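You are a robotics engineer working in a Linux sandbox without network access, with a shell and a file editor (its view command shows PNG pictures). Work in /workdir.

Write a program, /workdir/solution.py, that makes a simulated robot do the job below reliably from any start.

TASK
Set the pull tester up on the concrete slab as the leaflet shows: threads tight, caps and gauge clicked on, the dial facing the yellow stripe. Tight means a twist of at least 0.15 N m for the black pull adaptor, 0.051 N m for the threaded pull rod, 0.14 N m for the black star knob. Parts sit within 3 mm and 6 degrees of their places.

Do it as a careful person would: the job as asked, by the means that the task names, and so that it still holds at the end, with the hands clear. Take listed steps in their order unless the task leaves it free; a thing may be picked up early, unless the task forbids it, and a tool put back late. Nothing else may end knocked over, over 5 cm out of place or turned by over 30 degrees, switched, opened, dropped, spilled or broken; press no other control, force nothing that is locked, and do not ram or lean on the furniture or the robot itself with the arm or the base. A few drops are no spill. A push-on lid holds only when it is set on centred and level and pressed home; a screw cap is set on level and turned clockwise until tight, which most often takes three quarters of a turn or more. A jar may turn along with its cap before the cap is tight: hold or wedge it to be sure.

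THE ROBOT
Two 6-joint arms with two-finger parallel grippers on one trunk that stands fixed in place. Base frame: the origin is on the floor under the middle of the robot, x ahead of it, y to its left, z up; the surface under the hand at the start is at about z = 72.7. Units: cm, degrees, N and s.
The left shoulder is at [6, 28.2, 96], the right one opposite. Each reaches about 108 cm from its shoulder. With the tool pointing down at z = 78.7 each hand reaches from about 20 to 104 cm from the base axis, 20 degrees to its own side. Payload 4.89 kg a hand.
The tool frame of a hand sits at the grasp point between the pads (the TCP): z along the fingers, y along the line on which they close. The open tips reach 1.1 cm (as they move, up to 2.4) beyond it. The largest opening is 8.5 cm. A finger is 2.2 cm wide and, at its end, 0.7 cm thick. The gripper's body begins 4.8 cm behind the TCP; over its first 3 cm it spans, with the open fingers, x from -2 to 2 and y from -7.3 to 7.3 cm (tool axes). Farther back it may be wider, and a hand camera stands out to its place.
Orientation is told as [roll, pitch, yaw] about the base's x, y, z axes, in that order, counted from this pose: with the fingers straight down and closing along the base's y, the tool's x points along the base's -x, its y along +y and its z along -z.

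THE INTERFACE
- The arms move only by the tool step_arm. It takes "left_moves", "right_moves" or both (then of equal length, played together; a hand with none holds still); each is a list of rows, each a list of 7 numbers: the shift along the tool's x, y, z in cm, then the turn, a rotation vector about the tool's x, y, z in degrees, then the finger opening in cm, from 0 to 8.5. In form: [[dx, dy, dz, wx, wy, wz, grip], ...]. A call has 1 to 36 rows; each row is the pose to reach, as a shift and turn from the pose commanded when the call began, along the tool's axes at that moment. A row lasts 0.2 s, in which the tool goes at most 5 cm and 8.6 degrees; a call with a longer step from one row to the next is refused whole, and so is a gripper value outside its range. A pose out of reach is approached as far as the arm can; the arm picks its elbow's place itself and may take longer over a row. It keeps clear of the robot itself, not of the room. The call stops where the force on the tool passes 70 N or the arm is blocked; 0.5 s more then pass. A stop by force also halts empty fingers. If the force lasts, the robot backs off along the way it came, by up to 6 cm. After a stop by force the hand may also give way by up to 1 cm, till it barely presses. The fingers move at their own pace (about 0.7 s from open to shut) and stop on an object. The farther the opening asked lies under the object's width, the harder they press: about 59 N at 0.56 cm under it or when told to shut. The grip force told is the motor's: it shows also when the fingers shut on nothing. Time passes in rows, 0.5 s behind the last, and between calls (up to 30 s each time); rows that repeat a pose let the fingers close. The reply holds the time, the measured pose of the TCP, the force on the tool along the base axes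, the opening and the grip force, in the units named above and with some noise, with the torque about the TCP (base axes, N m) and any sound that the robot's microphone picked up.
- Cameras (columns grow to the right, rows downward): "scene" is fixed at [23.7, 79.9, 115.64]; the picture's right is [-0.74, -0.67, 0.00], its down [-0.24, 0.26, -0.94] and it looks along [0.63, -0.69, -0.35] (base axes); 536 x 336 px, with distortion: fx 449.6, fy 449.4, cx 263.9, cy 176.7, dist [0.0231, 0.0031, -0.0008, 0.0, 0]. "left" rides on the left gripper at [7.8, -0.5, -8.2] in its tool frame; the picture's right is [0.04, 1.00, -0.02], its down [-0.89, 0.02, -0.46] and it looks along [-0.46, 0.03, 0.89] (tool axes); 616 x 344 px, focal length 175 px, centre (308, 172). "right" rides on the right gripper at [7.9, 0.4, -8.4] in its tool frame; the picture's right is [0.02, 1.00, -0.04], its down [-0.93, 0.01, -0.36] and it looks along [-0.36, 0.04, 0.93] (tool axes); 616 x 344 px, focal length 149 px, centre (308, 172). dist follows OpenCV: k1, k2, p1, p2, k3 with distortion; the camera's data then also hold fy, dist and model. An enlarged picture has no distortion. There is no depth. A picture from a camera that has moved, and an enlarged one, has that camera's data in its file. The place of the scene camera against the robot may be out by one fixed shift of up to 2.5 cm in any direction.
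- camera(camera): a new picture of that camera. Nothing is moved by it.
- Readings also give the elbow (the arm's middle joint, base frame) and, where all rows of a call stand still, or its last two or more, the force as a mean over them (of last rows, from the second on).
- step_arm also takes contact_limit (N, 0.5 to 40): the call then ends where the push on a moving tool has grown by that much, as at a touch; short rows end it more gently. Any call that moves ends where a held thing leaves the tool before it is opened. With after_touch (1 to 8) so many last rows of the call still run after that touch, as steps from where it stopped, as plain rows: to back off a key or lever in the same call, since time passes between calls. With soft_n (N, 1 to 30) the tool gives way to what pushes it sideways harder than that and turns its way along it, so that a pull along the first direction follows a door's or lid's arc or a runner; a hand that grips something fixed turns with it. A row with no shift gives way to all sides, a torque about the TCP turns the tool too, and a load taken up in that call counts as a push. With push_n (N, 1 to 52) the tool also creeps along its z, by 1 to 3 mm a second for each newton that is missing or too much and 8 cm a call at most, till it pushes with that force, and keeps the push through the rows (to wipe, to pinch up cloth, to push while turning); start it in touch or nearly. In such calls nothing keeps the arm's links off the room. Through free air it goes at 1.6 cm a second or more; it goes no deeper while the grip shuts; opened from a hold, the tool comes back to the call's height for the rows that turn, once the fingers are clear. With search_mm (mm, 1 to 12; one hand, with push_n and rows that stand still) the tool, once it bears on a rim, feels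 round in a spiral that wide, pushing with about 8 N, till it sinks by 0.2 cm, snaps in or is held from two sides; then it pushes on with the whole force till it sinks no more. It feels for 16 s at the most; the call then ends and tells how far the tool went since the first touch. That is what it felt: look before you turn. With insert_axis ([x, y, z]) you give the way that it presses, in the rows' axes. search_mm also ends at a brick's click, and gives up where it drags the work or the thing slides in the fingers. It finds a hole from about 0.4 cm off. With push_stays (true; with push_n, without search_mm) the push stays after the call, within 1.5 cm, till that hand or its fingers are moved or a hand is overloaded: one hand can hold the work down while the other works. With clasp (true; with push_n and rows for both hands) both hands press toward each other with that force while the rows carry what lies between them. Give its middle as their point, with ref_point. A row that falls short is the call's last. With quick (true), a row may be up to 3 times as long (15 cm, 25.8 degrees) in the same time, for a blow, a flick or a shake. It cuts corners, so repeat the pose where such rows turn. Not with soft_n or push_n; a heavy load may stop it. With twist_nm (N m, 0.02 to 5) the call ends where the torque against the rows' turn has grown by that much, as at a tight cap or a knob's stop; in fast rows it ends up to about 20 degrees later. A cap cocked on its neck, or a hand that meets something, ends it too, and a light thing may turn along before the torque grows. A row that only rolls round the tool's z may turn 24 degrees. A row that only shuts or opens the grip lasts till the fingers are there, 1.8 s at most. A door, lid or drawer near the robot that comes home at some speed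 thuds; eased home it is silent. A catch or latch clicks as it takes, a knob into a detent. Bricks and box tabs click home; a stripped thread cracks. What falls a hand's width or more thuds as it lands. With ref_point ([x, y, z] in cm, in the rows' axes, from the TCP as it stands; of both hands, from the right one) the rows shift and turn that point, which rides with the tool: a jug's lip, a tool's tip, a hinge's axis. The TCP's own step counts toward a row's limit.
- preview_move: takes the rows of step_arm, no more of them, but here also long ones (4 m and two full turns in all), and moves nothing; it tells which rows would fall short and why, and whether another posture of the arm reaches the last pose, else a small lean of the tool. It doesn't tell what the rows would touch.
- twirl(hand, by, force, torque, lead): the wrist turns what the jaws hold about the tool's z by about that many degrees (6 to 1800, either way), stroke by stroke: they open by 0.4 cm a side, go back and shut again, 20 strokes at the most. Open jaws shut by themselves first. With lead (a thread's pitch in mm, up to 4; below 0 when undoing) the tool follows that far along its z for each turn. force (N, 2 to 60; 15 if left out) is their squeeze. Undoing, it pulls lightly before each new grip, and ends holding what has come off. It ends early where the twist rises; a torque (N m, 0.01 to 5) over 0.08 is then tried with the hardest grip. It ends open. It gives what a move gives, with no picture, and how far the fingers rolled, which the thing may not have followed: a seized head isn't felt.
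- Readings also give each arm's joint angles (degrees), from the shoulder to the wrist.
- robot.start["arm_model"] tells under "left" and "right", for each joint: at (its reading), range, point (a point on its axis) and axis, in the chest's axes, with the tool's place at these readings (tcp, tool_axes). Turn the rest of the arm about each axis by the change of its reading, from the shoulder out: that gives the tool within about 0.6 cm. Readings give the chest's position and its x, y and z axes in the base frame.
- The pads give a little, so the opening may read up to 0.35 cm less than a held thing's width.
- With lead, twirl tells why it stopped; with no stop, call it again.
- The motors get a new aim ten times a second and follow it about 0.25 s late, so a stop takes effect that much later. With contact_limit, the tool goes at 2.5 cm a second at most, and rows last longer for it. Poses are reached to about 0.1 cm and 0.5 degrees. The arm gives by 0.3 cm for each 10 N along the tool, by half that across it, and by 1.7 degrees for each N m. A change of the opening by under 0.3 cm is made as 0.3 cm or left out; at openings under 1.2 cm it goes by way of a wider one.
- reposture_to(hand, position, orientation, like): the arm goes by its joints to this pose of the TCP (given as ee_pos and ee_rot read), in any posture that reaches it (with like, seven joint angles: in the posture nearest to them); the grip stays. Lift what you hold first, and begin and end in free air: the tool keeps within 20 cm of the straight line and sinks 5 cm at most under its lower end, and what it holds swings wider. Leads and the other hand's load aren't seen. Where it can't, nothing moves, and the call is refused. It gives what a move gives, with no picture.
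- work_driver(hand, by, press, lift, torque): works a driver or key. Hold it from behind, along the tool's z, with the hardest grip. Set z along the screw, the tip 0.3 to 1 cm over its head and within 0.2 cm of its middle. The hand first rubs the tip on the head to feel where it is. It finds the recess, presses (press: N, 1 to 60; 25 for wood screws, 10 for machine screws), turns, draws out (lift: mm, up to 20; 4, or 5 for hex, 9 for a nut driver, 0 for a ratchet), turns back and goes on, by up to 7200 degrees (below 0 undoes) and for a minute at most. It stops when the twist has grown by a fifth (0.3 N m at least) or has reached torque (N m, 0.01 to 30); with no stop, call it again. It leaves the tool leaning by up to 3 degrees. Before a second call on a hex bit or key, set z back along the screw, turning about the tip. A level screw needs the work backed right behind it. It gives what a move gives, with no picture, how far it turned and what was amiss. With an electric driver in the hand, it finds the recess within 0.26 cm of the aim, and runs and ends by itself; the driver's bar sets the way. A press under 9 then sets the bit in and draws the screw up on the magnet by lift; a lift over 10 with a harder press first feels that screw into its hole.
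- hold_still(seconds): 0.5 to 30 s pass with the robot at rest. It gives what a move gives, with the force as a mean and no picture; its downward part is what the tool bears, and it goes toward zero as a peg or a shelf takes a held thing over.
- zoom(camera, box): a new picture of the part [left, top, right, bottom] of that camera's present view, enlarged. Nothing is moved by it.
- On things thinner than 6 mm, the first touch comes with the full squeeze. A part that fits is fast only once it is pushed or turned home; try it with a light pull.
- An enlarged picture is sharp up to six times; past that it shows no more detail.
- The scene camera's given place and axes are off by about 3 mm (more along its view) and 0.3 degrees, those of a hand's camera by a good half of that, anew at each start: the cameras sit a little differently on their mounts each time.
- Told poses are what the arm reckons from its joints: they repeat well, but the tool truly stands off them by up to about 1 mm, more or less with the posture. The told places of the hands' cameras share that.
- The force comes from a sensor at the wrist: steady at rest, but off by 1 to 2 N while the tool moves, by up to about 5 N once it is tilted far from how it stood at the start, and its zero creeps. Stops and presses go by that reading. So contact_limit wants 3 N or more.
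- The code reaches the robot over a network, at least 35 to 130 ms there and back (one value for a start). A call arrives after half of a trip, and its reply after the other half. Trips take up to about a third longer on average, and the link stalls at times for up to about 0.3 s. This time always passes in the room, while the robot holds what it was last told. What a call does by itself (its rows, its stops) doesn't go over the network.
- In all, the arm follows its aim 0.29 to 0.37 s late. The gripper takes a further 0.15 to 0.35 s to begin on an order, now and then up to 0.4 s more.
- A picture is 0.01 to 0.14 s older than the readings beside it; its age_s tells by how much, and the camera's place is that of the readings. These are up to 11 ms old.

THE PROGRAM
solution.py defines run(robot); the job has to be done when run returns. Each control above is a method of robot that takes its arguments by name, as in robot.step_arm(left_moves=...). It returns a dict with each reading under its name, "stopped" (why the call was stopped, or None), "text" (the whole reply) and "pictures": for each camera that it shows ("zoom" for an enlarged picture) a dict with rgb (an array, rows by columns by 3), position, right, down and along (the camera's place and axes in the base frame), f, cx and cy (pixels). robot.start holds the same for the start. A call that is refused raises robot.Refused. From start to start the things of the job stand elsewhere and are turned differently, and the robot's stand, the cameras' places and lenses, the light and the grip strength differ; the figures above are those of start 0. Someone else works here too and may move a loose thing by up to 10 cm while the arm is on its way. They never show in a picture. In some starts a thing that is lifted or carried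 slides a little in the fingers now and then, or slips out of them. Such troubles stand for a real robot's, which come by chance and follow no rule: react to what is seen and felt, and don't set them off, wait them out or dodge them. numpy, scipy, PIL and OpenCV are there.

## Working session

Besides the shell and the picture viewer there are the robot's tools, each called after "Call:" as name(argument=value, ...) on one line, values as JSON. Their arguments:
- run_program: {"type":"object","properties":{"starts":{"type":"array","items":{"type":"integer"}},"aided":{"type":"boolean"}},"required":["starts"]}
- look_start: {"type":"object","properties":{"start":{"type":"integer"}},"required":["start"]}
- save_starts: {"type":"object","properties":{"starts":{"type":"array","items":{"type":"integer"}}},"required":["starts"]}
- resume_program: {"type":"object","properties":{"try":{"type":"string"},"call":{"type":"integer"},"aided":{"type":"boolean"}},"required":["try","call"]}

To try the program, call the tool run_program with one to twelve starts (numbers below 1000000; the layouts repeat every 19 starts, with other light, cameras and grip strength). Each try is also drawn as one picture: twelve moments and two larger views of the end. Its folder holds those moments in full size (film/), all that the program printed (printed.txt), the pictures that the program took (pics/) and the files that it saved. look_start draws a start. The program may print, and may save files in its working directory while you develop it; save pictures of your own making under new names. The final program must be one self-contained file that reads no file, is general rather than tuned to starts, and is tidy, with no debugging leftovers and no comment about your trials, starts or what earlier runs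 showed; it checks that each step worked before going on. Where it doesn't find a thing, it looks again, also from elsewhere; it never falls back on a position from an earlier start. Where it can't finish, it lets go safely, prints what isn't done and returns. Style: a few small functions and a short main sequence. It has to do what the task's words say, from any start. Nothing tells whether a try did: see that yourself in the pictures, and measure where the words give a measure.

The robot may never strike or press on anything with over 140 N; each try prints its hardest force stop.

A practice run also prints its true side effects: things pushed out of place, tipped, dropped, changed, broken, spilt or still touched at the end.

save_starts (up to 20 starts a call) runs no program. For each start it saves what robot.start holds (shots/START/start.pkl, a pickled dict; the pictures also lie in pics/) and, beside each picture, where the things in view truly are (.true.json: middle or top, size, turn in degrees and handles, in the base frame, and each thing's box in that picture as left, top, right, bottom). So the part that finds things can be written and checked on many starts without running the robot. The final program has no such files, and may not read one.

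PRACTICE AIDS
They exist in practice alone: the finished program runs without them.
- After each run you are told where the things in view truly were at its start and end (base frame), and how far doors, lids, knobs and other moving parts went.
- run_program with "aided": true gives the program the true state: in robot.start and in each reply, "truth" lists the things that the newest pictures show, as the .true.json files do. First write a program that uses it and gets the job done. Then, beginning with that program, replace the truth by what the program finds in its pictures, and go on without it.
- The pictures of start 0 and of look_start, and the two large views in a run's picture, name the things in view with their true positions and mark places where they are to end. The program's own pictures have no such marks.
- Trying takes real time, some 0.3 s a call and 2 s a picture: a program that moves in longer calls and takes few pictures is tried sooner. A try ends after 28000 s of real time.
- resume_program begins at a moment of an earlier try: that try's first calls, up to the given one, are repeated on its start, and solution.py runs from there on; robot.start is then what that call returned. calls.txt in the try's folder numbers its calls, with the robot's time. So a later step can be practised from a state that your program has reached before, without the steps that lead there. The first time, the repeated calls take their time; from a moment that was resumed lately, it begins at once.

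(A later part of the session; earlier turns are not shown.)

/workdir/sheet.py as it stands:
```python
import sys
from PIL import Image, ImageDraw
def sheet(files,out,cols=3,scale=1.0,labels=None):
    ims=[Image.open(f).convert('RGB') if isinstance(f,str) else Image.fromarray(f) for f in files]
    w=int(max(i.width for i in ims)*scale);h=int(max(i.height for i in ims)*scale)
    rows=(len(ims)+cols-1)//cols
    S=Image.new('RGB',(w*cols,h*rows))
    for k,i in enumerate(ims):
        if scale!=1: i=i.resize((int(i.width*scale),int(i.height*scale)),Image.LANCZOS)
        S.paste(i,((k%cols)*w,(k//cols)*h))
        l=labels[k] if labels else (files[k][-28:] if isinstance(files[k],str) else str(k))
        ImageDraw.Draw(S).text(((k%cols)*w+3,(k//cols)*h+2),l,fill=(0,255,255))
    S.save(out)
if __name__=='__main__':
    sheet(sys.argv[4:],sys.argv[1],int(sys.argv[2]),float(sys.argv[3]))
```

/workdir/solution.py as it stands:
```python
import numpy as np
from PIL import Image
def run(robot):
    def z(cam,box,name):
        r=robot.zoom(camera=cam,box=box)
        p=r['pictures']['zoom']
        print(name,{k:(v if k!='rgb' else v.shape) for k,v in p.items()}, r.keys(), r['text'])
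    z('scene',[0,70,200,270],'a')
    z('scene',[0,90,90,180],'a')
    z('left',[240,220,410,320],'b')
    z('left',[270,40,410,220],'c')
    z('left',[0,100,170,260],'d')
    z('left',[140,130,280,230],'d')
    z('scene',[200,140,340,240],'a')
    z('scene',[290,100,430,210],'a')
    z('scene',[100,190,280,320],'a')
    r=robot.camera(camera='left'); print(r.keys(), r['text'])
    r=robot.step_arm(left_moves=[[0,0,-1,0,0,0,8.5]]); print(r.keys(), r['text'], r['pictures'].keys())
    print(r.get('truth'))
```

View /workdir/v_scene.jpg

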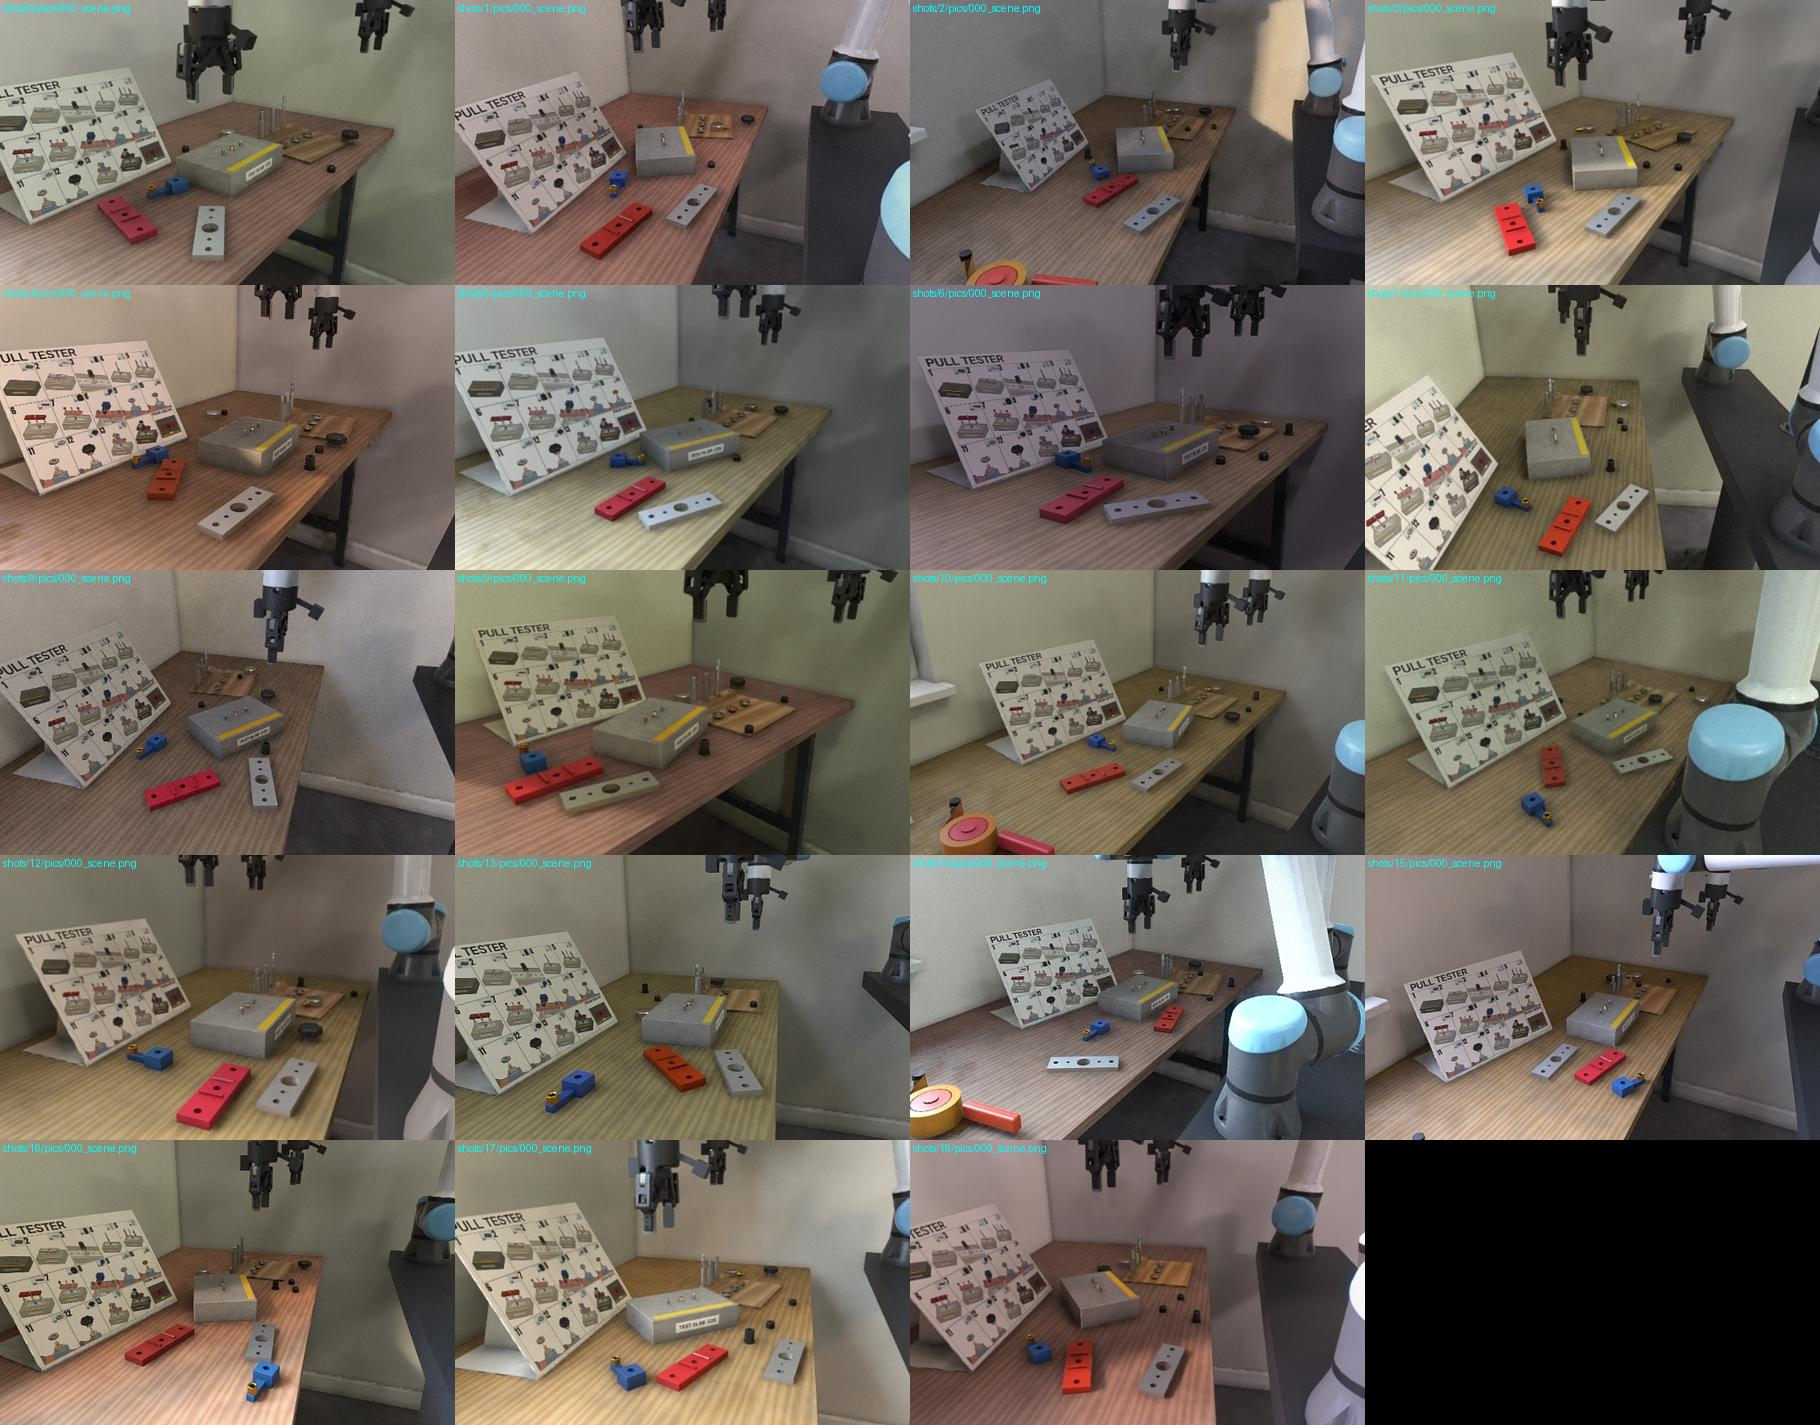

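View /workdir/v1.jpg

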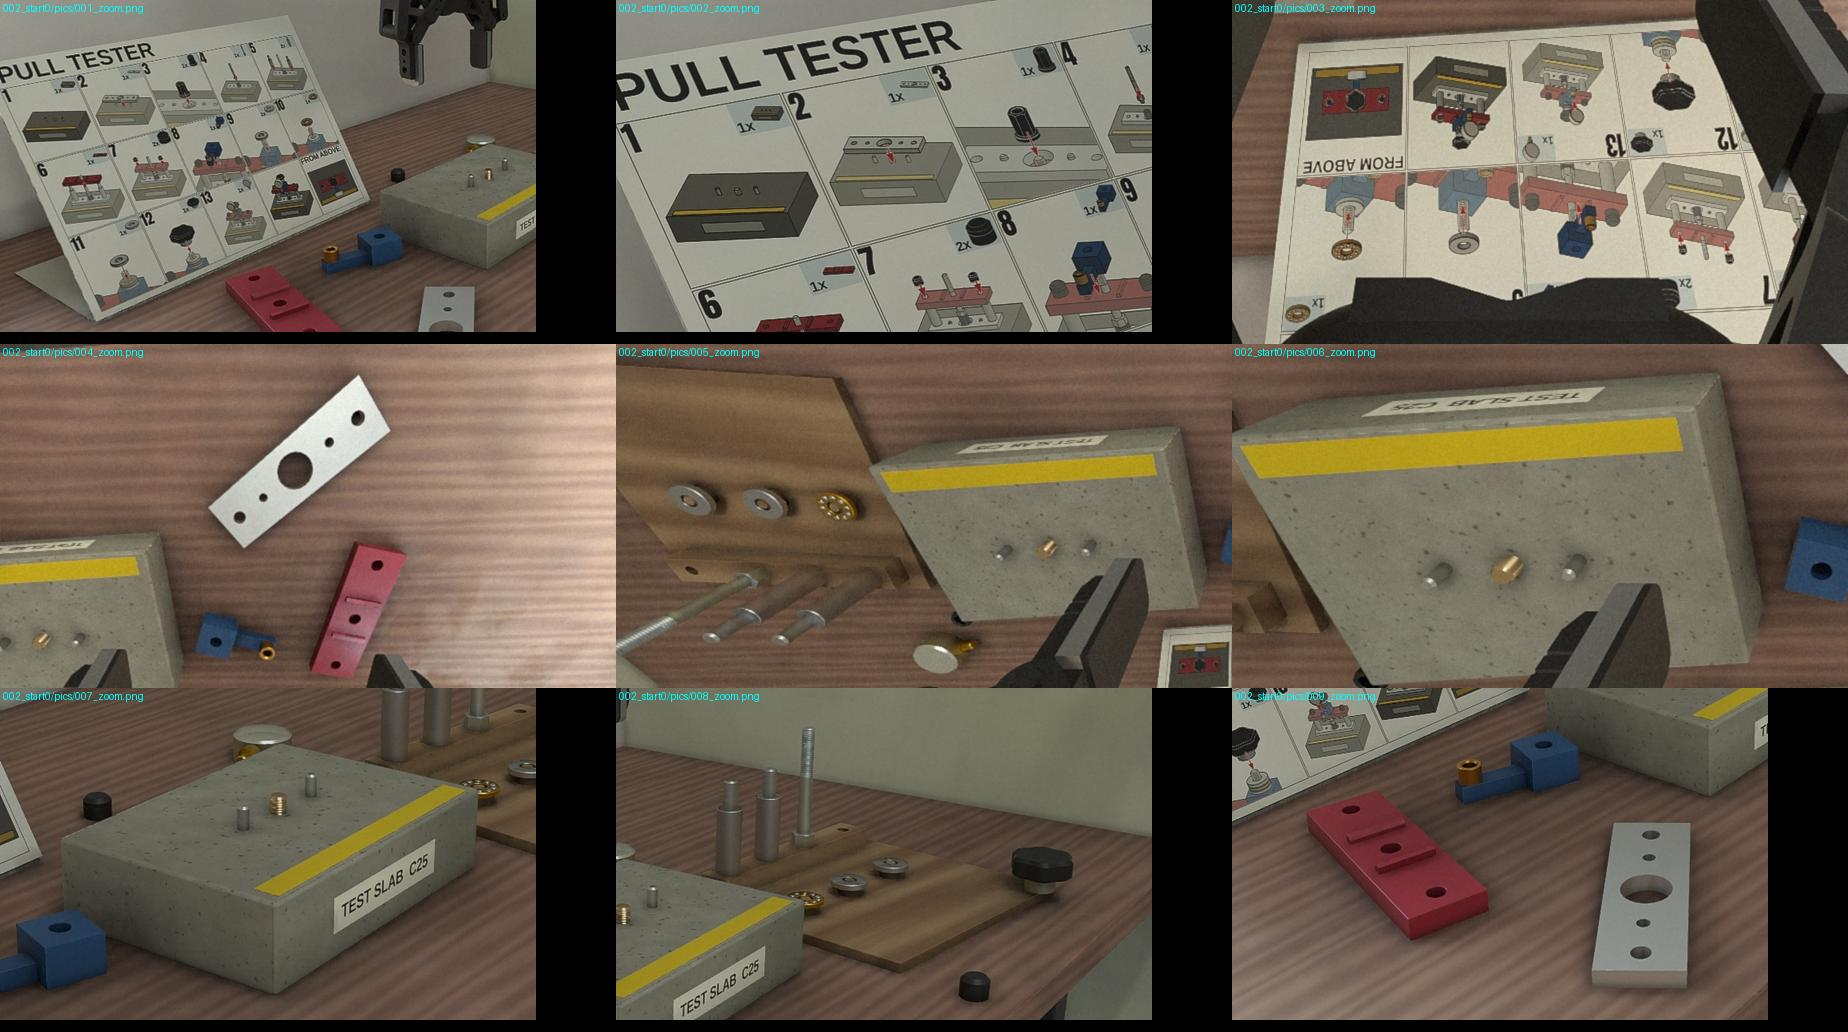

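```bash
cd /workdir; mkdir -p dev; cat > dev/base0.py <<'E'
import numpy as np, cv2
from PIL import Image
from scipy.spatial.transform import Rotation as Rot
R0=np.diag([-1.,1.,-1.])
def rpy(r,p,y): return Rot.from_euler('xyz',[r,p,y],degrees=True).as_matrix()@R0
class Arm:
    def __init__(s,robot,name,shared):
        s.robot=robot;s.name=name;s.sh=shared;s.grip=8.5
        if shared['r'][name+'_finger_gap']<8: s.grip=max(0,shared['r'][name+'_finger_gap']-(0.6 if shared['r'][name+'_grip_force']>3 else 0))
    def rd(s,k): return np.array(s.sh['r'][s.name+'_'+k])
    @property
    def pos(s): return s.rd('ee_pos')
    @property
    def R(s): return rpy(*s.rd('ee_rot'))
    def step(s,rows,**k):
        r=s.robot.step_arm(**{s.name+'_moves':[[float(v) for v in x] for x in rows]},**k); s.sh['r']=r; return r
    def move(s,p=None,R=None,grip=None,v=4.5,w=8,**k):
        if grip is not None: s.grip=grip
        for it in range(5):
            p0,Rr=s.pos,s.R
            d=Rr.T@(np.array(p)-p0) if p is not None else np.zeros(3)
            rv=Rot.from_matrix(Rr.T@R).as_rotvec(degrees=True) if R is not None else np.zeros(3)
            n=int(max(1,np.ceil(np.linalg.norm(d)/v),np.ceil(np.linalg.norm(rv)/w)))
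            rows=[[*(d*i/n),*(rv*i/n),s.grip] for i in range(1,min(n,36)+1)]
            r=s.step(rows,**k)
            if n<=36 or r['stopped']: break
        if r['stopped']: print('STOP',r['stopped'])
        return r
    def show(s,tag=''):
        print(tag,s.name,'t',s.sh['r']['time'],s.pos,s.rd('ee_rot'),'F',s.rd('ft_force'),'T',s.rd('wrist_torque'),'gap',s.rd('finger_gap'),s.rd('grip_force'),s.sh['r']['stopped'])
def proj(c,P):
    d=np.array(P,float)-c['position']; z=d@c['along']
    return np.stack([c['cx']+c['f']*(d@c['right'])/z,c['cy']+c['f']*(d@c['down'])/z],-1)
def zoom_at(robot,name,cam,P,half):
    u=proj(cam,P); z=(np.array(P)-cam['position'])@cam['along']; h=max(half*cam['f']/z,28.7)
    H,W=cam['rgb'].shape[:2]
    return robot.zoom(camera=name,box=[float(max(0,u[0]-h)),float(max(0,u[1]-h)),float(min(W,u[0]+h)),float(min(H,u[1]+h))])['pictures']['zoom']
E
cat dev/base0.py > solution.py; cat >> solution.py <<'E'
def run(robot):
    sh={'r':robot.start}
    L=Arm(robot,'left',sh);Rr=Arm(robot,'right',sh)
    L.move([92,36,122],rpy(0,-55,0)); L.show()
    c=robot.camera(camera='left')['pictures']['left']
    for y in range(30,230,50):
        for x in range(160,460,95):
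            robot.zoom(camera='left',box=[x,y,x+105,y+59])
E
```

```text
(no output)
```

Call:
run_program(starts=[0], aided=true)

```text
start 0: the program ran to its end; ended at 4 s after 18 calls; force stops 0; side effects: none; picture: runs/003_start0/film.png
truly, at the start (base frame, cm): tester foot plate middle [68.5, 33.5, 73.3], turned 132.0 degrees; red tester bridge middle [84.7, 42.2, 73.8], turned 170.0 degrees; blue load cell middle [88.2, 28.5, 74.1], turned 166.0 degrees; tester leg middle [92.0, -13.8, 79.1], turned 112.0 degrees; bearing washer middle [83.6, -20.7, 74.7], turned -93.0 degrees; tester leg middle [91.9, -19.4, 79.1], turned 110.0 degrees; bearing washer middle [83.4, -27.4, 74.7], turned 95.0 degrees; brass ball cage middle [83.8, -14.0, 74.7], turned -89.0 degrees; black pull adaptor middle [97.6, -6.1, 74.3], turned 5.0 degrees; threaded pull rod middle [91.7, -25.1, 80.6], turned 53.0 degrees; black star knob middle [71.4, -33.2, 75.3], turned -92.0 degrees; load gauge middle [105.1, -11.6, 73.8], turned 20.0 degrees; black leg cap middle [65.3, -9.6, 73.6], turned 97.0 degrees; black leg cap middle [105.5, 6.6, 73.6], turned -83.0 degrees; concrete test slab middle [85.1, 8.4, 76.6], turned -84.0 degrees; tester parts board middle [83.0, -22.7, 74.1], turned -92.0 degrees
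truly, at the end (base frame, cm): tester foot plate middle [68.5, 33.5, 73.3], turned 132.0 degrees; red tester bridge middle [84.7, 42.2, 73.8], turned 170.0 degrees; blue load cell middle [88.2, 28.5, 74.1], turned 166.0 degrees; tester leg middle [92.0, -13.8, 79.1], turned 112.0 degrees; bearing washer middle [83.6, -20.7, 74.7], turned -93.0 degrees; tester leg middle [91.9, -19.4, 79.1], turned 110.0 degrees; bearing washer middle [83.4, -27.4, 74.7], turned 95.0 degrees; brass ball cage middle [83.8, -14.0, 74.7], turned -89.0 degrees; threaded pull rod middle [91.7, -25.1, 80.6], turned 53.0 degrees; black star knob middle [71.4, -33.2, 75.3], turned -92.0 degrees; load gauge middle [105.1, -11.6, 73.8], turned 20.0 degrees; black leg cap middle [65.3, -9.6, 73.6], turned 97.0 degrees; black leg cap middle [105.5, 6.6, 73.6], turned -83.0 degrees; tester parts board middle [83.0, -22.7, 74.1], turned -92.0 degrees; pull tester leaflet middle [108.8, 36.9, 85.6], turned -84.0 degrees
 left t 2.4 [ 91.97  35.99 121.98] [  0.1 -55.   -0.1] F [ 0.1 -0.8 -0.2] T [0.03 0.03 0.1 ] gap 8.53 0.1 None
```

```bash
cd /workdir; ls runs/003_start0/pics | head -12; python3 sheet.py v1.jpg 4 0.7 runs/003_start0/pics/0*_zoom.png runs/003_start0/pics/00[12]_left.png
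```

```text
000_left.json
000_left.png
000_right.json
000_right.png
000_scene.json
000_scene.png
002_left.json
002_left.png
003_zoom.json
003_zoom.png
004_zoom.json
004_zoom.png
```

View /workdir/v1.jpg

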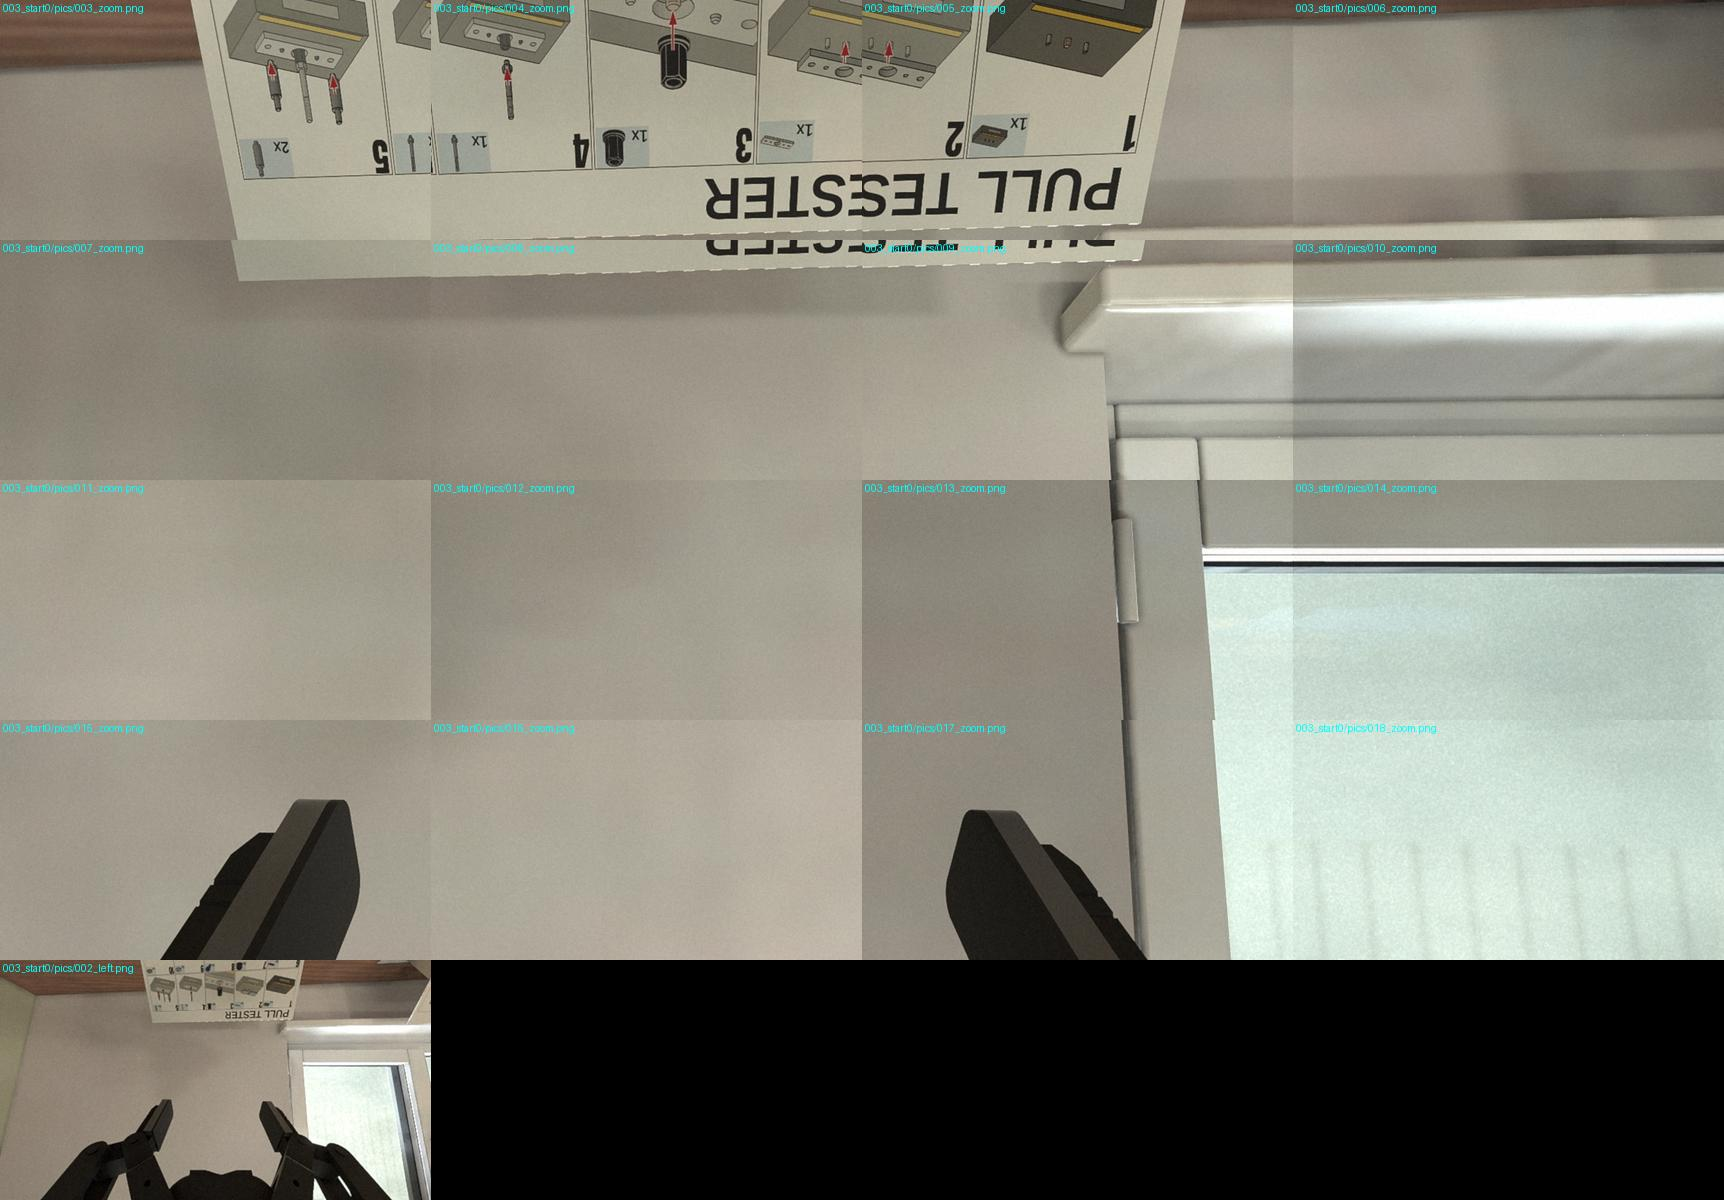

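```bash
cd /workdir; cat dev/base0.py > solution.py; cat >> solution.py <<'E'
def run(robot):
    sh={'r':robot.start}
    L=Arm(robot,'left',sh);Rr=Arm(robot,'right',sh)
    L.move([96,36,99],rpy(0,-48,6)); L.show()
    r=robot.camera(camera='left'); c=r['pictures']['left']
    print([t for t in r['truth'] if 'leaf' in t['name']])
    a=np.radians(6); ex=np.array([np.cos(a),np.sin(a),0]); ey=np.array([-np.sin(a),np.cos(a),0])
    up=ex*0.62+np.array([0,0,0.78])
    for j in (1,0,-1):
        for i in (2,1,0,-1,-2):
            zoom_at(robot,'left',c,np.array([108.8,36.9,85.6])+ey*i*8.7+up*(j*9.2-1.5),5.5)
E
```

```text
(no output)
```

Call:
run_program(starts=[0], aided=true)

```text
start 0: the program ran to its end; ended at 4 s after 17 calls; force stops 0; side effects: none; picture: runs/004_start0/film.png
truly, at the start (base frame, cm): tester foot plate middle [68.5, 33.5, 73.3], turned 132.0 degrees; red tester bridge middle [84.7, 42.2, 73.8], turned 170.0 degrees; blue load cell middle [88.2, 28.5, 74.1], turned 166.0 degrees; tester leg middle [92.0, -13.8, 79.1], turned 112.0 degrees; bearing washer middle [83.6, -20.7, 74.7], turned -93.0 degrees; tester leg middle [91.9, -19.4, 79.1], turned 110.0 degrees; bearing washer middle [83.4, -27.4, 74.7], turned 95.0 degrees; brass ball cage middle [83.8, -14.0, 74.7], turned -89.0 degrees; black pull adaptor middle [97.6, -6.1, 74.3], turned 5.0 degrees; threaded pull rod middle [91.7, -25.1, 80.6], turned 53.0 degrees; black star knob middle [71.4, -33.2, 75.3], turned -92.0 degrees; load gauge middle [105.1, -11.6, 73.8], turned 20.0 degrees; black leg cap middle [65.3, -9.6, 73.6], turned 97.0 degrees; black leg cap middle [105.5, 6.6, 73.6], turned -83.0 degrees; concrete test slab middle [85.1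, 8.4, 76.6], turned -84.0 degrees; tester parts board middle [83.0, -22.7, 74.1], turned -92.0 degrees
truly, at the end (base frame, cm): tester foot plate middle [68.5, 33.5, 73.3], turned 132.0 degrees; red tester bridge middle [84.7, 42.2, 73.8], turned 170.0 degrees; blue load cell middle [88.2, 28.5, 74.1], turned 166.0 degrees; tester leg middle [92.0, -13.8, 79.1], turned 112.0 degrees; bearing washer middle [83.6, -20.7, 74.7], turned -93.0 degrees; tester leg middle [91.9, -19.4, 79.1], turned 110.0 degrees; bearing washer middle [83.4, -27.4, 74.7], turned 95.0 degrees; brass ball cage middle [83.8, -14.0, 74.7], turned -89.0 degrees; threaded pull rod middle [91.7, -25.1, 80.6], turned 53.0 degrees; black star knob middle [71.4, -33.2, 75.3], turned -92.0 degrees; load gauge middle [105.1, -11.6, 73.8], turned 20.0 degrees; black leg cap middle [65.3, -9.6, 73.6], turned 97.0 degrees; black leg cap middle [105.5, 6.6, 73.6], turned -83.0 degrees; pull tester leaflet middle [108.8, 36.9, 85.6], turned -84.0 degrees; tester parts board middle [83.0, -22.7, 74.1], turned -92.0 degrees; concrete test slab middle [85.1, 8.4, 76.6], turned -84.0 degrees
 left t 2.1 [95.96 35.98 99.04] [  0.  -47.6   6.1] F [ 0.5 -1.6  0.3] T [0.12 0.11 0.19] gap 8.53 0.1 None
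[{'name': 'pull tester leaflet', 'centre': [108.8, 36.9, 85.6], 'size': [40.8, 18.7, 25.8], 'yaw': -84.0, 'tilt': 0, 'foot_top_z': [72.7, 98.5]}]
```

```bash
cd /workdir; python3 -c "
import glob,numpy as np
from PIL import Image
from sheet import sheet
fs=sorted(glob.glob('runs/004_start0/pics/*_zoom.png'))
ims=[np.array(Image.open(f))[::-1,::-1][:,120:496].copy() for f in fs]
sheet(ims,'v1.jpg',5,1.0)
"
```

```text
(no output)
```

View /workdir/v1.jpg

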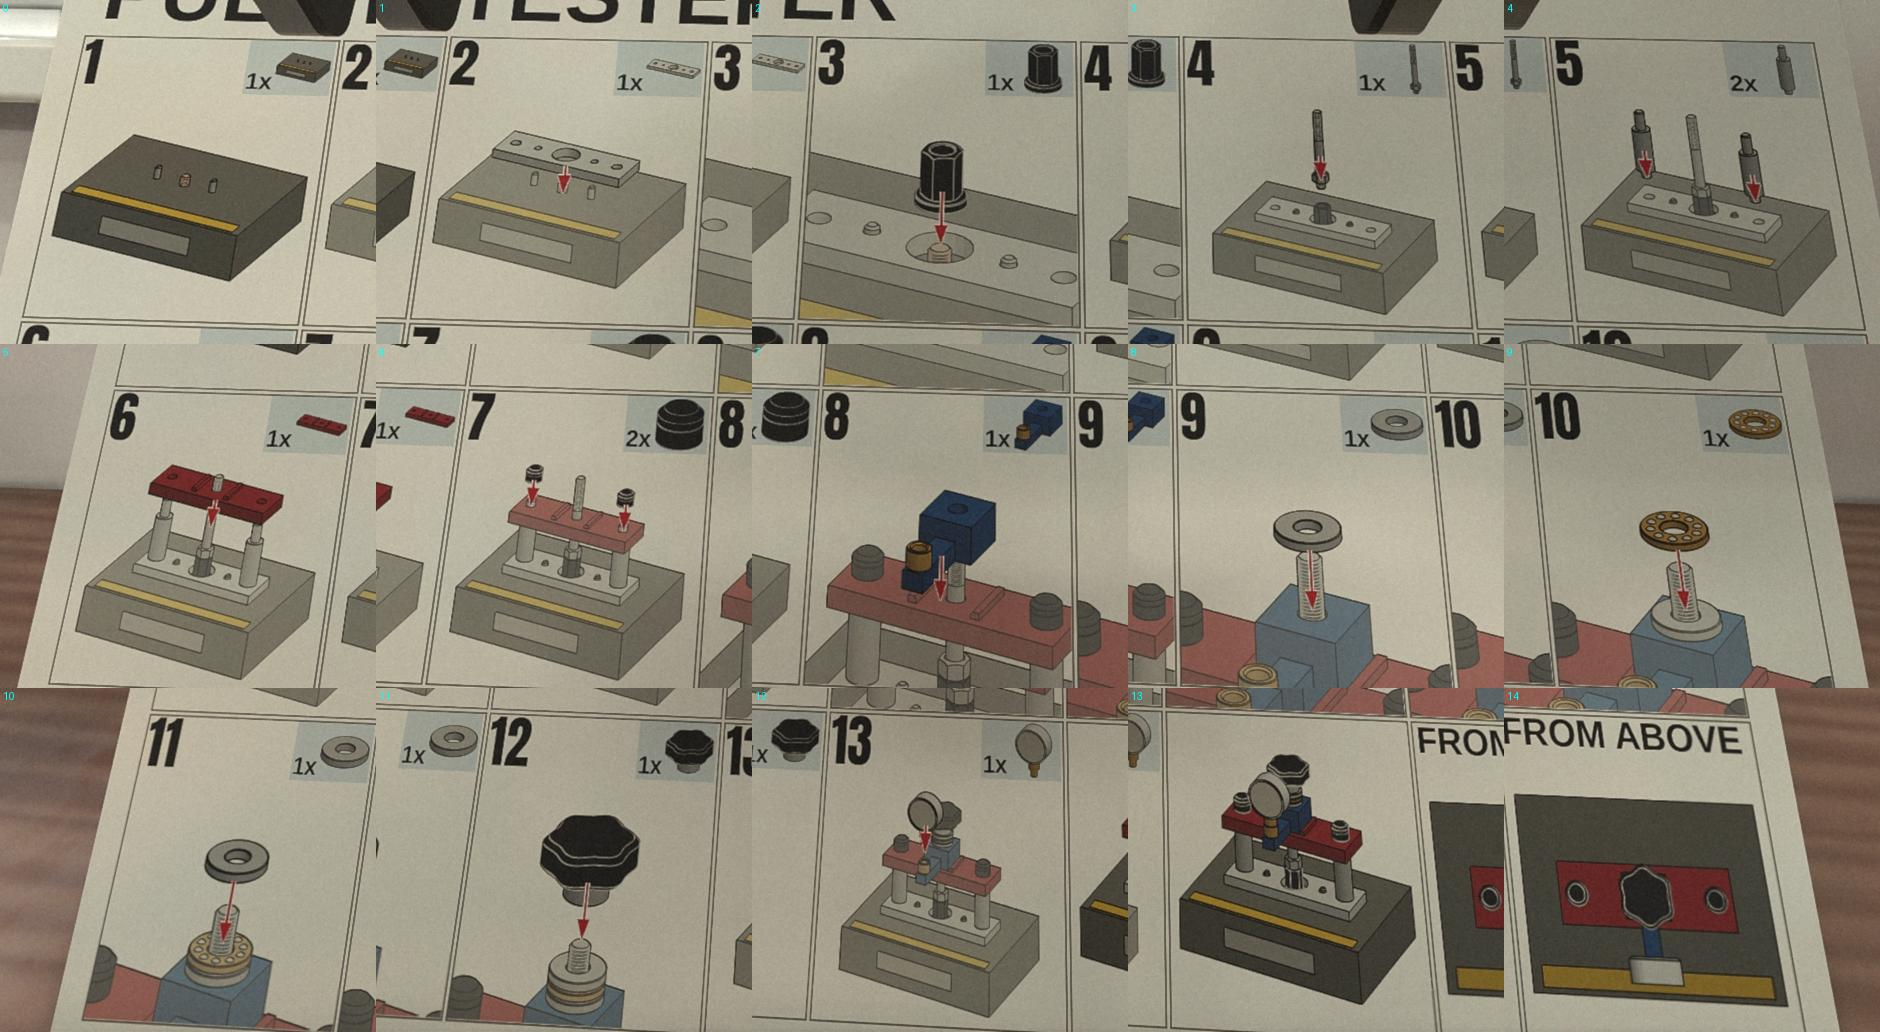

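Call:
save_starts(starts=[19,20,21,22,23,24,25,26,27,28,29,30,31,32,33,34,35,36,37,38])

```text
shots/19: start.pkl, pics/000_scene.true.json, pics/000_right.true.json, pics/000_left.true.json
shots/20: start.pkl, pics/000_scene.true.json, pics/000_right.true.json, pics/000_left.true.json
shots/21: start.pkl, pics/000_scene.true.json, pics/000_right.true.json, pics/000_left.true.json
shots/22: start.pkl, pics/000_scene.true.json, pics/000_right.true.json, pics/000_left.true.json
shots/23: start.pkl, pics/000_scene.true.json, pics/000_right.true.json, pics/000_left.true.json
shots/24: start.pkl, pics/000_scene.true.json, pics/000_right.true.json, pics/000_left.true.json
shots/25: start.pkl, pics/000_scene.true.json, pics/000_right.true.json, pics/000_left.true.json
shots/26: start.pkl, pics/000_scene.true.json, pics/000_right.true.json, pics/000_left.true.json
shots/27: start.pkl, pics/000_scene.true.json, pics/000_right.true.json, pics/000_left.true.json
shots/28: start.pkl, pics/000_scene.true.json, pics/000_right.true.json, pics/000_left.true.json
shots/29: start.pkl, pics/000_scene.true.json, pics/000_right.true.json, pics/000_left.true.json
shots/30: start.pkl, pics/000_scene.true.json, pics/000_right.true.json, pics/000_left.true.json
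shots/31: start.pkl, pics/000_scene.true.json, pics/000_right.true.json, pics/000_left.true.json
shots/32: start.pkl, pics/000_scene.true.json, pics/000_right.true.json, pics/000_left.true.json
shots/33: start.pkl, pics/000_scene.true.json, pics/000_right.true.json, pics/000_left.true.json
shots/34: start.pkl, pics/000_scene.true.json, pics/000_right.true.json, pics/000_left.true.json
shots/35: start.pkl, pics/000_scene.true.json, pics/000_right.true.json, pics/000_left.true.json
shots/36: start.pkl, pics/000_scene.true.json, pics/000_right.true.json, pics/000_left.true.json
shots/37: start.pkl, pics/000_scene.true.json, pics/000_right.true.json, pics/000_left.true.json
shots/38: start.pkl, pics/000_scene.true.json, pics/000_right.true.json, pics/000_left.true.json
```

```bash
cd /workdir; cat > truthlib.py <<'E'
import json,pickle
def things(s):
    T={}
    for c in ['scene','left','right']:
        d=json.load(open(f'/workdir/shots/{s}/pics/000_{c}.true.json'))
        for t in d['things']:
            T[(t['name'],tuple(t['centre']))]=t
    return [T[k] for k in sorted(T)]
def start(s): return pickle.load(open(f'/workdir/shots/{s}/start.pkl','rb'))
E
python3 -c "
from truthlib import *
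for s in list(range(19))+[19,20,21,38]:
    T=things(s)
    o=f'{s:2d} n={len(T)} '
    for n in ['slab','gauge','board']:
        for t in T:
            if n in t['name']: o+=f\"{n} {t['centre']} s{t['size'][0]} y{t['yaw']:.0f} t{t['tilt']} z{t['foot_top_z'][0]} | \"
    print(o,[(t['name'],t['tilt']) for t in T if t['tilt'] and 'gauge' not in t['name']])
import collections
print(collections.Counter(t['name'] for s in range(39) for t in things(s)))
print([(s,t['name'],t['tilt']) for s in range(39) for t in things(s) if t['tilt'] and 'gauge' not in t['name']])
for s in (0,19,38):
    print([(t['name'][-6:],t['centre'][:2],t['yaw']) for t in things(s)])
"
```

```text
 0 n=16 slab [85.1, 8.4, 76.6] s24.6 y-84 t0 z72.7 | gauge [105.1, -11.6, 73.8] s5.1 y20 t90 z72.7 | board [83.0, -22.7, 74.1] s25.6 y-92 t0 z72.7 |  []
 1 n=16 slab [57.7, -8.4, 76.3] s22.9 y-61 t0 z72.6 | gauge [46.7, -34.7, 74.6] s4.8 y97 t90 z73.5 | board [54.1, -38.0, 73.9] s23.9 y-76 t0 z72.6 |  []
 2 n=16 slab [67.4, 10.8, 77.1] s25.8 y-65 t0 z73.0 | gauge [69.9, -40.1, 74.2] s5.4 y-61 t90 z73.0 | board [65.1, -21.1, 74.4] s26.9 y-92 t0 z73.0 |  []
 3 n=16 slab [59.4, 8.1, 76.1] s22.5 y-55 t0 z72.5 | gauge [79.1, -16.0, 73.6] s4.7 y-46 t90 z72.5 | board [57.3, -24.7, 73.8] s23.4 y-106 t0 z72.5 |  []
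 4 n=16 slab [65.0, 5.7, 77.4] s25.2 y-80 t0 z73.4 | gauge [97.4, -12.8, 74.5] s5.2 y-104 t90 z73.4 | board [63.7, -27.9, 74.8] s26.2 y-74 t0 z73.4 |  []
 5 n=16 slab [69.2, 9.1, 76.7] s22.3 y-112 t0 z73.1 | gauge [71.8, -36.7, 74.2] s4.6 y50 t90 z73.1 | board [69.9, -20.7, 74.4] s23.2 y-86 t0 z73.1 |  []
 6 n=16 slab [66.1, 4.5, 77.7] s25.7 y-84 t0 z73.7 | gauge [63.1, -42.8, 74.9] s5.4 y-101 t90 z73.7 | board [66.3, -24.7, 75.1] s26.8 y-84 t0 z73.7 |  []
 7 n=16 slab [63.4, 7.2, 76.3] s24.2 y-75 t0 z72.5 | gauge [44.0, -28.1, 73.6] s5.0 y-110 t90 z72.5 | board [60.6, -23.1, 73.8] s25.2 y-92 t0 z72.5 |  []
 8 n=16 slab [71.6, 0.0, 76.7] s23.3 y-126 t0 z73.0 | gauge [79.0, -45.8, 75.0] s4.8 y165 t90 z73.9 | board [86.6, -33.5, 74.3] s24.2 y-85 t0 z73.0 |  []
 9 n=16 slab [84.2, 6.0, 76.7] s25.9 y-76 t0 z72.6 | gauge [98.0, -22.9, 73.8] s5.4 y123 t90 z72.6 | board [79.1, -24.3, 74.1] s27.0 y-89 t0 z72.6 |  []
10 n=16 slab [73.5, 15.4, 77.6] s24.8 y-73 t0 z73.7 | gauge [79.7, -32.7, 74.8] s5.2 y-44 t90 z73.7 | board [76.3, -16.0, 75.1] s25.9 y-85 t0 z73.7 |  []
11 n=16 slab [43.6, 9.5, 76.2] s22.6 y-99 t0 z72.6 | gauge [27.7, -28.9, 73.7] s4.7 y-179 t90 z72.6 |  []
12 n=16 slab [46.2, 1.4, 76.4] s25.5 y-93 t0 z72.3 | gauge [34.5, -22.3, 74.4] s5.3 y-28 t90 z73.3 |  []
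13 n=16 slab [76.3, 7.2, 77.7] s25.6 y-92 t0 z73.6 | gauge [90.8, 0.7, 74.8] s5.3 y143 t90 z73.6 | board [69.1, -22.1, 75.1] s26.7 y-88 t0 z73.6 |  []
14 n=16 slab [62.0, -9.0, 77.7] s25.1 y-92 t0 z73.7 | gauge [79.3, -37.3, 74.9] s5.2 y-164 t90 z73.7 | board [56.0, -38.9, 75.1] s26.2 y-77 t0 z73.7 |  []
15 n=16 slab [75.1, -3.5, 77.1] s24.9 y-93 t0 z73.1 | gauge [77.8, -50.1, 74.3] s5.2 y-74 t90 z73.1 | board [69.1, -30.9, 74.5] s25.9 y-93 t0 z73.1 |  []
16 n=16 slab [66.0, 10.1, 77.7] s23.6 y-65 t0 z74.0 | gauge [84.9, -16.4, 75.0] s4.9 y-127 t90 z73.9 | board [64.7, -29.3, 75.3] s24.6 y-88 t0 z73.9 |  []
17 n=16 slab [62.4, 11.3, 75.8] s22.3 y-132 t0 z72.3 | gauge [59.1, -35.8, 73.3] s4.6 y87 t90 z72.3 |  []
18 n=16 slab [60.2, 5.1, 77.5] s22.2 y-49 t0 z74.0 | gauge [62.3, -29.5, 75.2] s4.6 y90 t93 z74.0 | board [49.1, -25.1, 75.2] s23.2 y-87 t0 z74.0 |  []
19 n=16 slab [85.1, 8.4, 76.6] s24.6 y-84 t0 z72.7 | gauge [105.1, -11.6, 73.8] s5.1 y20 t90 z72.7 | board [83.0, -22.7, 74.1] s25.6 y-92 t0 z72.7 |  []
20 n=16 slab [57.7, -8.4, 76.3] s22.9 y-61 t0 z72.6 | gauge [46.7, -34.7, 74.6] s4.8 y97 t90 z73.5 |  []
21 n=16 slab [67.4, 10.8, 77.1] s25.8 y-65 t0 z73.0 | gauge [69.9, -40.1, 74.2] s5.4 y-61 t90 z73.0 | board [65.1, -21.1, 74.4] s26.9 y-92 t0 z73.0 |  []
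38 n=15 slab [85.1, 8.4, 76.6] s24.6 y-84 t0 z72.7 | gauge [105.1, -11.6, 73.8] s5.1 y20 t90 z72.7 |  []
Counter({'bearing washer': 78, 'black leg cap': 78, 'tester leg': 78, 'black pull adaptor': 39, 'black star knob': 39, 'blue load cell': 39, 'brass ball cage': 39, 'concrete test slab': 39, 'load gauge': 39, 'red tester bridge': 39, 'tester foot plate': 39, 'threaded pull rod': 39, 'tester parts board': 31, 'pull tester leaflet': 6})
[]
[('washer', [83.4, -27.4], 95.0), ('washer', [83.6, -20.7], -93.0), ('eg cap', [65.3, -9.6], 97.0), ('eg cap', [105.5, 6.6], -83.0), ('daptor', [97.6, -6.1], 5.0), ('r knob', [71.4, -33.2], -92.0), ('d cell', [88.2, 28.5], 166.0), ('l cage', [83.8, -14.0], -89.0), ('t slab', [85.1, 8.4], -84.0), (' gauge', [105.1, -11.6], 20.0), ('bridge', [84.7, 42.2], 170.0), (' plate', [68.5, 33.5], 132.0), ('er leg', [91.9, -19.4], 110.0), ('er leg', [92.0, -13.8], 112.0), (' board', [83.0, -22.7], -92.0), ('ll rod', [91.7, -25.1], 53.0)]
[('washer', [83.4, -27.4], 95.0), ('washer', [83.6, -20.7], -93.0), ('eg cap', [65.3, -9.6], 97.0), ('eg cap', [105.5, 6.6], -83.0), ('daptor', [97.6, -6.1], 5.0), ('r knob', [71.4, -33.2], -92.0), ('d cell', [88.2, 28.5], 166.0), ('l cage', [83.8, -14.0], -89.0), ('t slab', [85.1, 8.4], -84.0), (' gauge', [105.1, -11.6], 20.0), ('bridge', [84.7, 42.2], 170.0), (' plate', [68.5, 33.5], 132.0), ('er leg', [91.9, -19.4], 110.0), ('er leg', [92.0, -13.8], 112.0), (' board', [83.0, -22.7], -92.0), ('ll rod', [91.7, -25.1], 53.0)]
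[('washer', [83.4, -27.4], 95.0), ('washer', [83.6, -20.7], -93.0), ('eg cap', [65.3, -9.6], 97.0), ('eg cap', [105.5, 6.6], -83.0), ('daptor', [97.6, -6.1], 5.0), ('r knob', [71.4, -33.2], -92.0), ('d cell', [88.2, 28.5], 166.0), ('l cage', [83.8, -14.0], -89.0), ('t slab', [85.1, 8.4], -84.0), (' gauge', [105.1, -11.6], 20.0), ('bridge', [84.7, 42.2], 170.0), (' plate', [68.5, 33.5], 132.0), ('er leg', [91.9, -19.4], 110.0), ('er leg', [92.0, -13.8], 112.0), ('ll rod', [91.7, -25.1], 53.0)]
```

```bash
cd /workdir; cat > lay.py <<'E'
from truthlib import *
import numpy as np, cv2
from sheet import sheet
ims=[]
col={'plate':(200,200,200),'bridge':(255,0,0),'cell':(0,80,255),'leg':(120,120,120),'washer':(150,150,150),'cage':(220,170,0),'adaptor':(255,0,255),'rod':(0,255,255),'knob':(0,0,0),'gauge':(0,160,0),'cap':(255,120,0),'slab':(90,90,90),'board':(160,110,50),'leaflet':(0,0,0)}
for s in range(19):
    im=np.full((420,480,3),255,np.uint8); k=3.6
    f=lambda p:(int(240-p[1]*k),int(440-p[0]*k+20))
    T={}
    for q in (s,s+19):
        for t in things(q): T[(t['name'],round(t['centre'][0]),round(t['centre'][1]))]=t
    for t in T.values():
        c=np.array(t['centre'][:2]);a=np.radians(t['yaw']);ex=np.array([np.cos(a),np.sin(a)]);ey=np.array([-ex[1],ex[0]])
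        sx,sy=t['size'][:2]
        if t['tilt']>45: sy=t['size'][2]
        P=[f(c+i*ex*sx/2+j*ey*sy/2) for i,j in((1,1),(1,-1),(-1,-1),(-1,1))]
        cv2.polylines(im,[np.array(P)],True,col[t['name'].split()[-1]],2)
        if t['name'].split()[-1] in('gauge','cell','slab'): cv2.line(im,f(c),f(c-ey*sy*0.7),col[t['name'].split()[-1]],2)
    for x in (40,60,80,100): cv2.putText(im,str(x),(0,f((x,0))[1]),0,0.4,(0,0,0))
    cv2.line(im,f((0,0)),f((130,0)),(220,220,255),1)
    cv2.rectangle(im,(0,0),(479,419),(0,0,0),1)
    ims.append(im)
sheet(ims,'v1.jpg',5,0.8)
E
python3 lay.py
cat dev/base0.py > solution.py; cat >> solution.py <<'E'
def run(robot):
    sh={'r':robot.start}
    L=Arm(robot,'left',sh);R=Arm(robot,'right',sh)
    T={}
    for t in robot.start['truth']: T.setdefault(t['name'].split()[-1],[]).append(np.array(t['centre']))
    def view(A,p,Ro,targets):
        A.move(p,Ro); A.show()
        c=robot.camera(camera=A.name)['pictures'][A.name]
        for P,h in targets: zoom_at(robot,A.name,c,P,h)
    view(R,[66,-22,92],rpy(0,-20,0),[(T['rod'][0],7.5),(T['leg'][0],6)])
    view(R,[61,-20,88],rpy(0,-40,0),[(T['rod'][0]-[0,0,4],3),(T['rod'][0]+[0,0,4],3),(T['leg'][0],6),(T['washer'][0],2),(T['cage'][0],2)])
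    view(R,[61,-20,96],rpy(0,0,0),[])
    g=T['gauge'][0]
    view(R,[g[0]+7,g[1],96],rpy(0,0,0),[])
    view(R,[g[0]+7,g[1],84],rpy(0,0,0),[(g,5)])
    view(R,[g[0]+7,g[1],90],rpy(0,0,-61),[])
    view(R,[g[0]-2,g[1]+3,84],rpy(0,-20,-61),[(g,4)])
    view(R,[g[0]-2,g[1]+3,94],rpy(0,0,0),[])
    g=T['knob'][0]
    view(R,[g[0]+7,g[1],84],rpy(0,0,0),[(g,4)])
    view(R,[g[0]-8,g[1],82],rpy(0,-40,0),[(g,3),(T['gauge'][0],4)])
    view(R,[g[0]-8,g[1],100],rpy(0,0,0),[])
    g=T['adaptor'][0]
    view(L,[g[0]+7,g[1],96],rpy(0,0,0),[(g,2)])
    g=T['cell'][0]
    view(L,[g[0]+7,g[1],90],rpy(0,0,0),[(g,5.5)])
    g=T['bridge'][0]
    view(L,[g[0]+7,g[1],88],rpy(0,0,0),[(g,8)])
    g=T['plate'][0]
    view(L,[g[0]+7,g[1],88],rpy(0,0,0),[(g,8)])
    g=T['slab'][0]+[0,0,4]
    view(L,[g[0]+7,g[1],98],rpy(0,0,25),[(g,12)])
    view(L,[g[0],g[1],88],rpy(0,0,25),[(g,3)])
E
```

```text
(no output)
```

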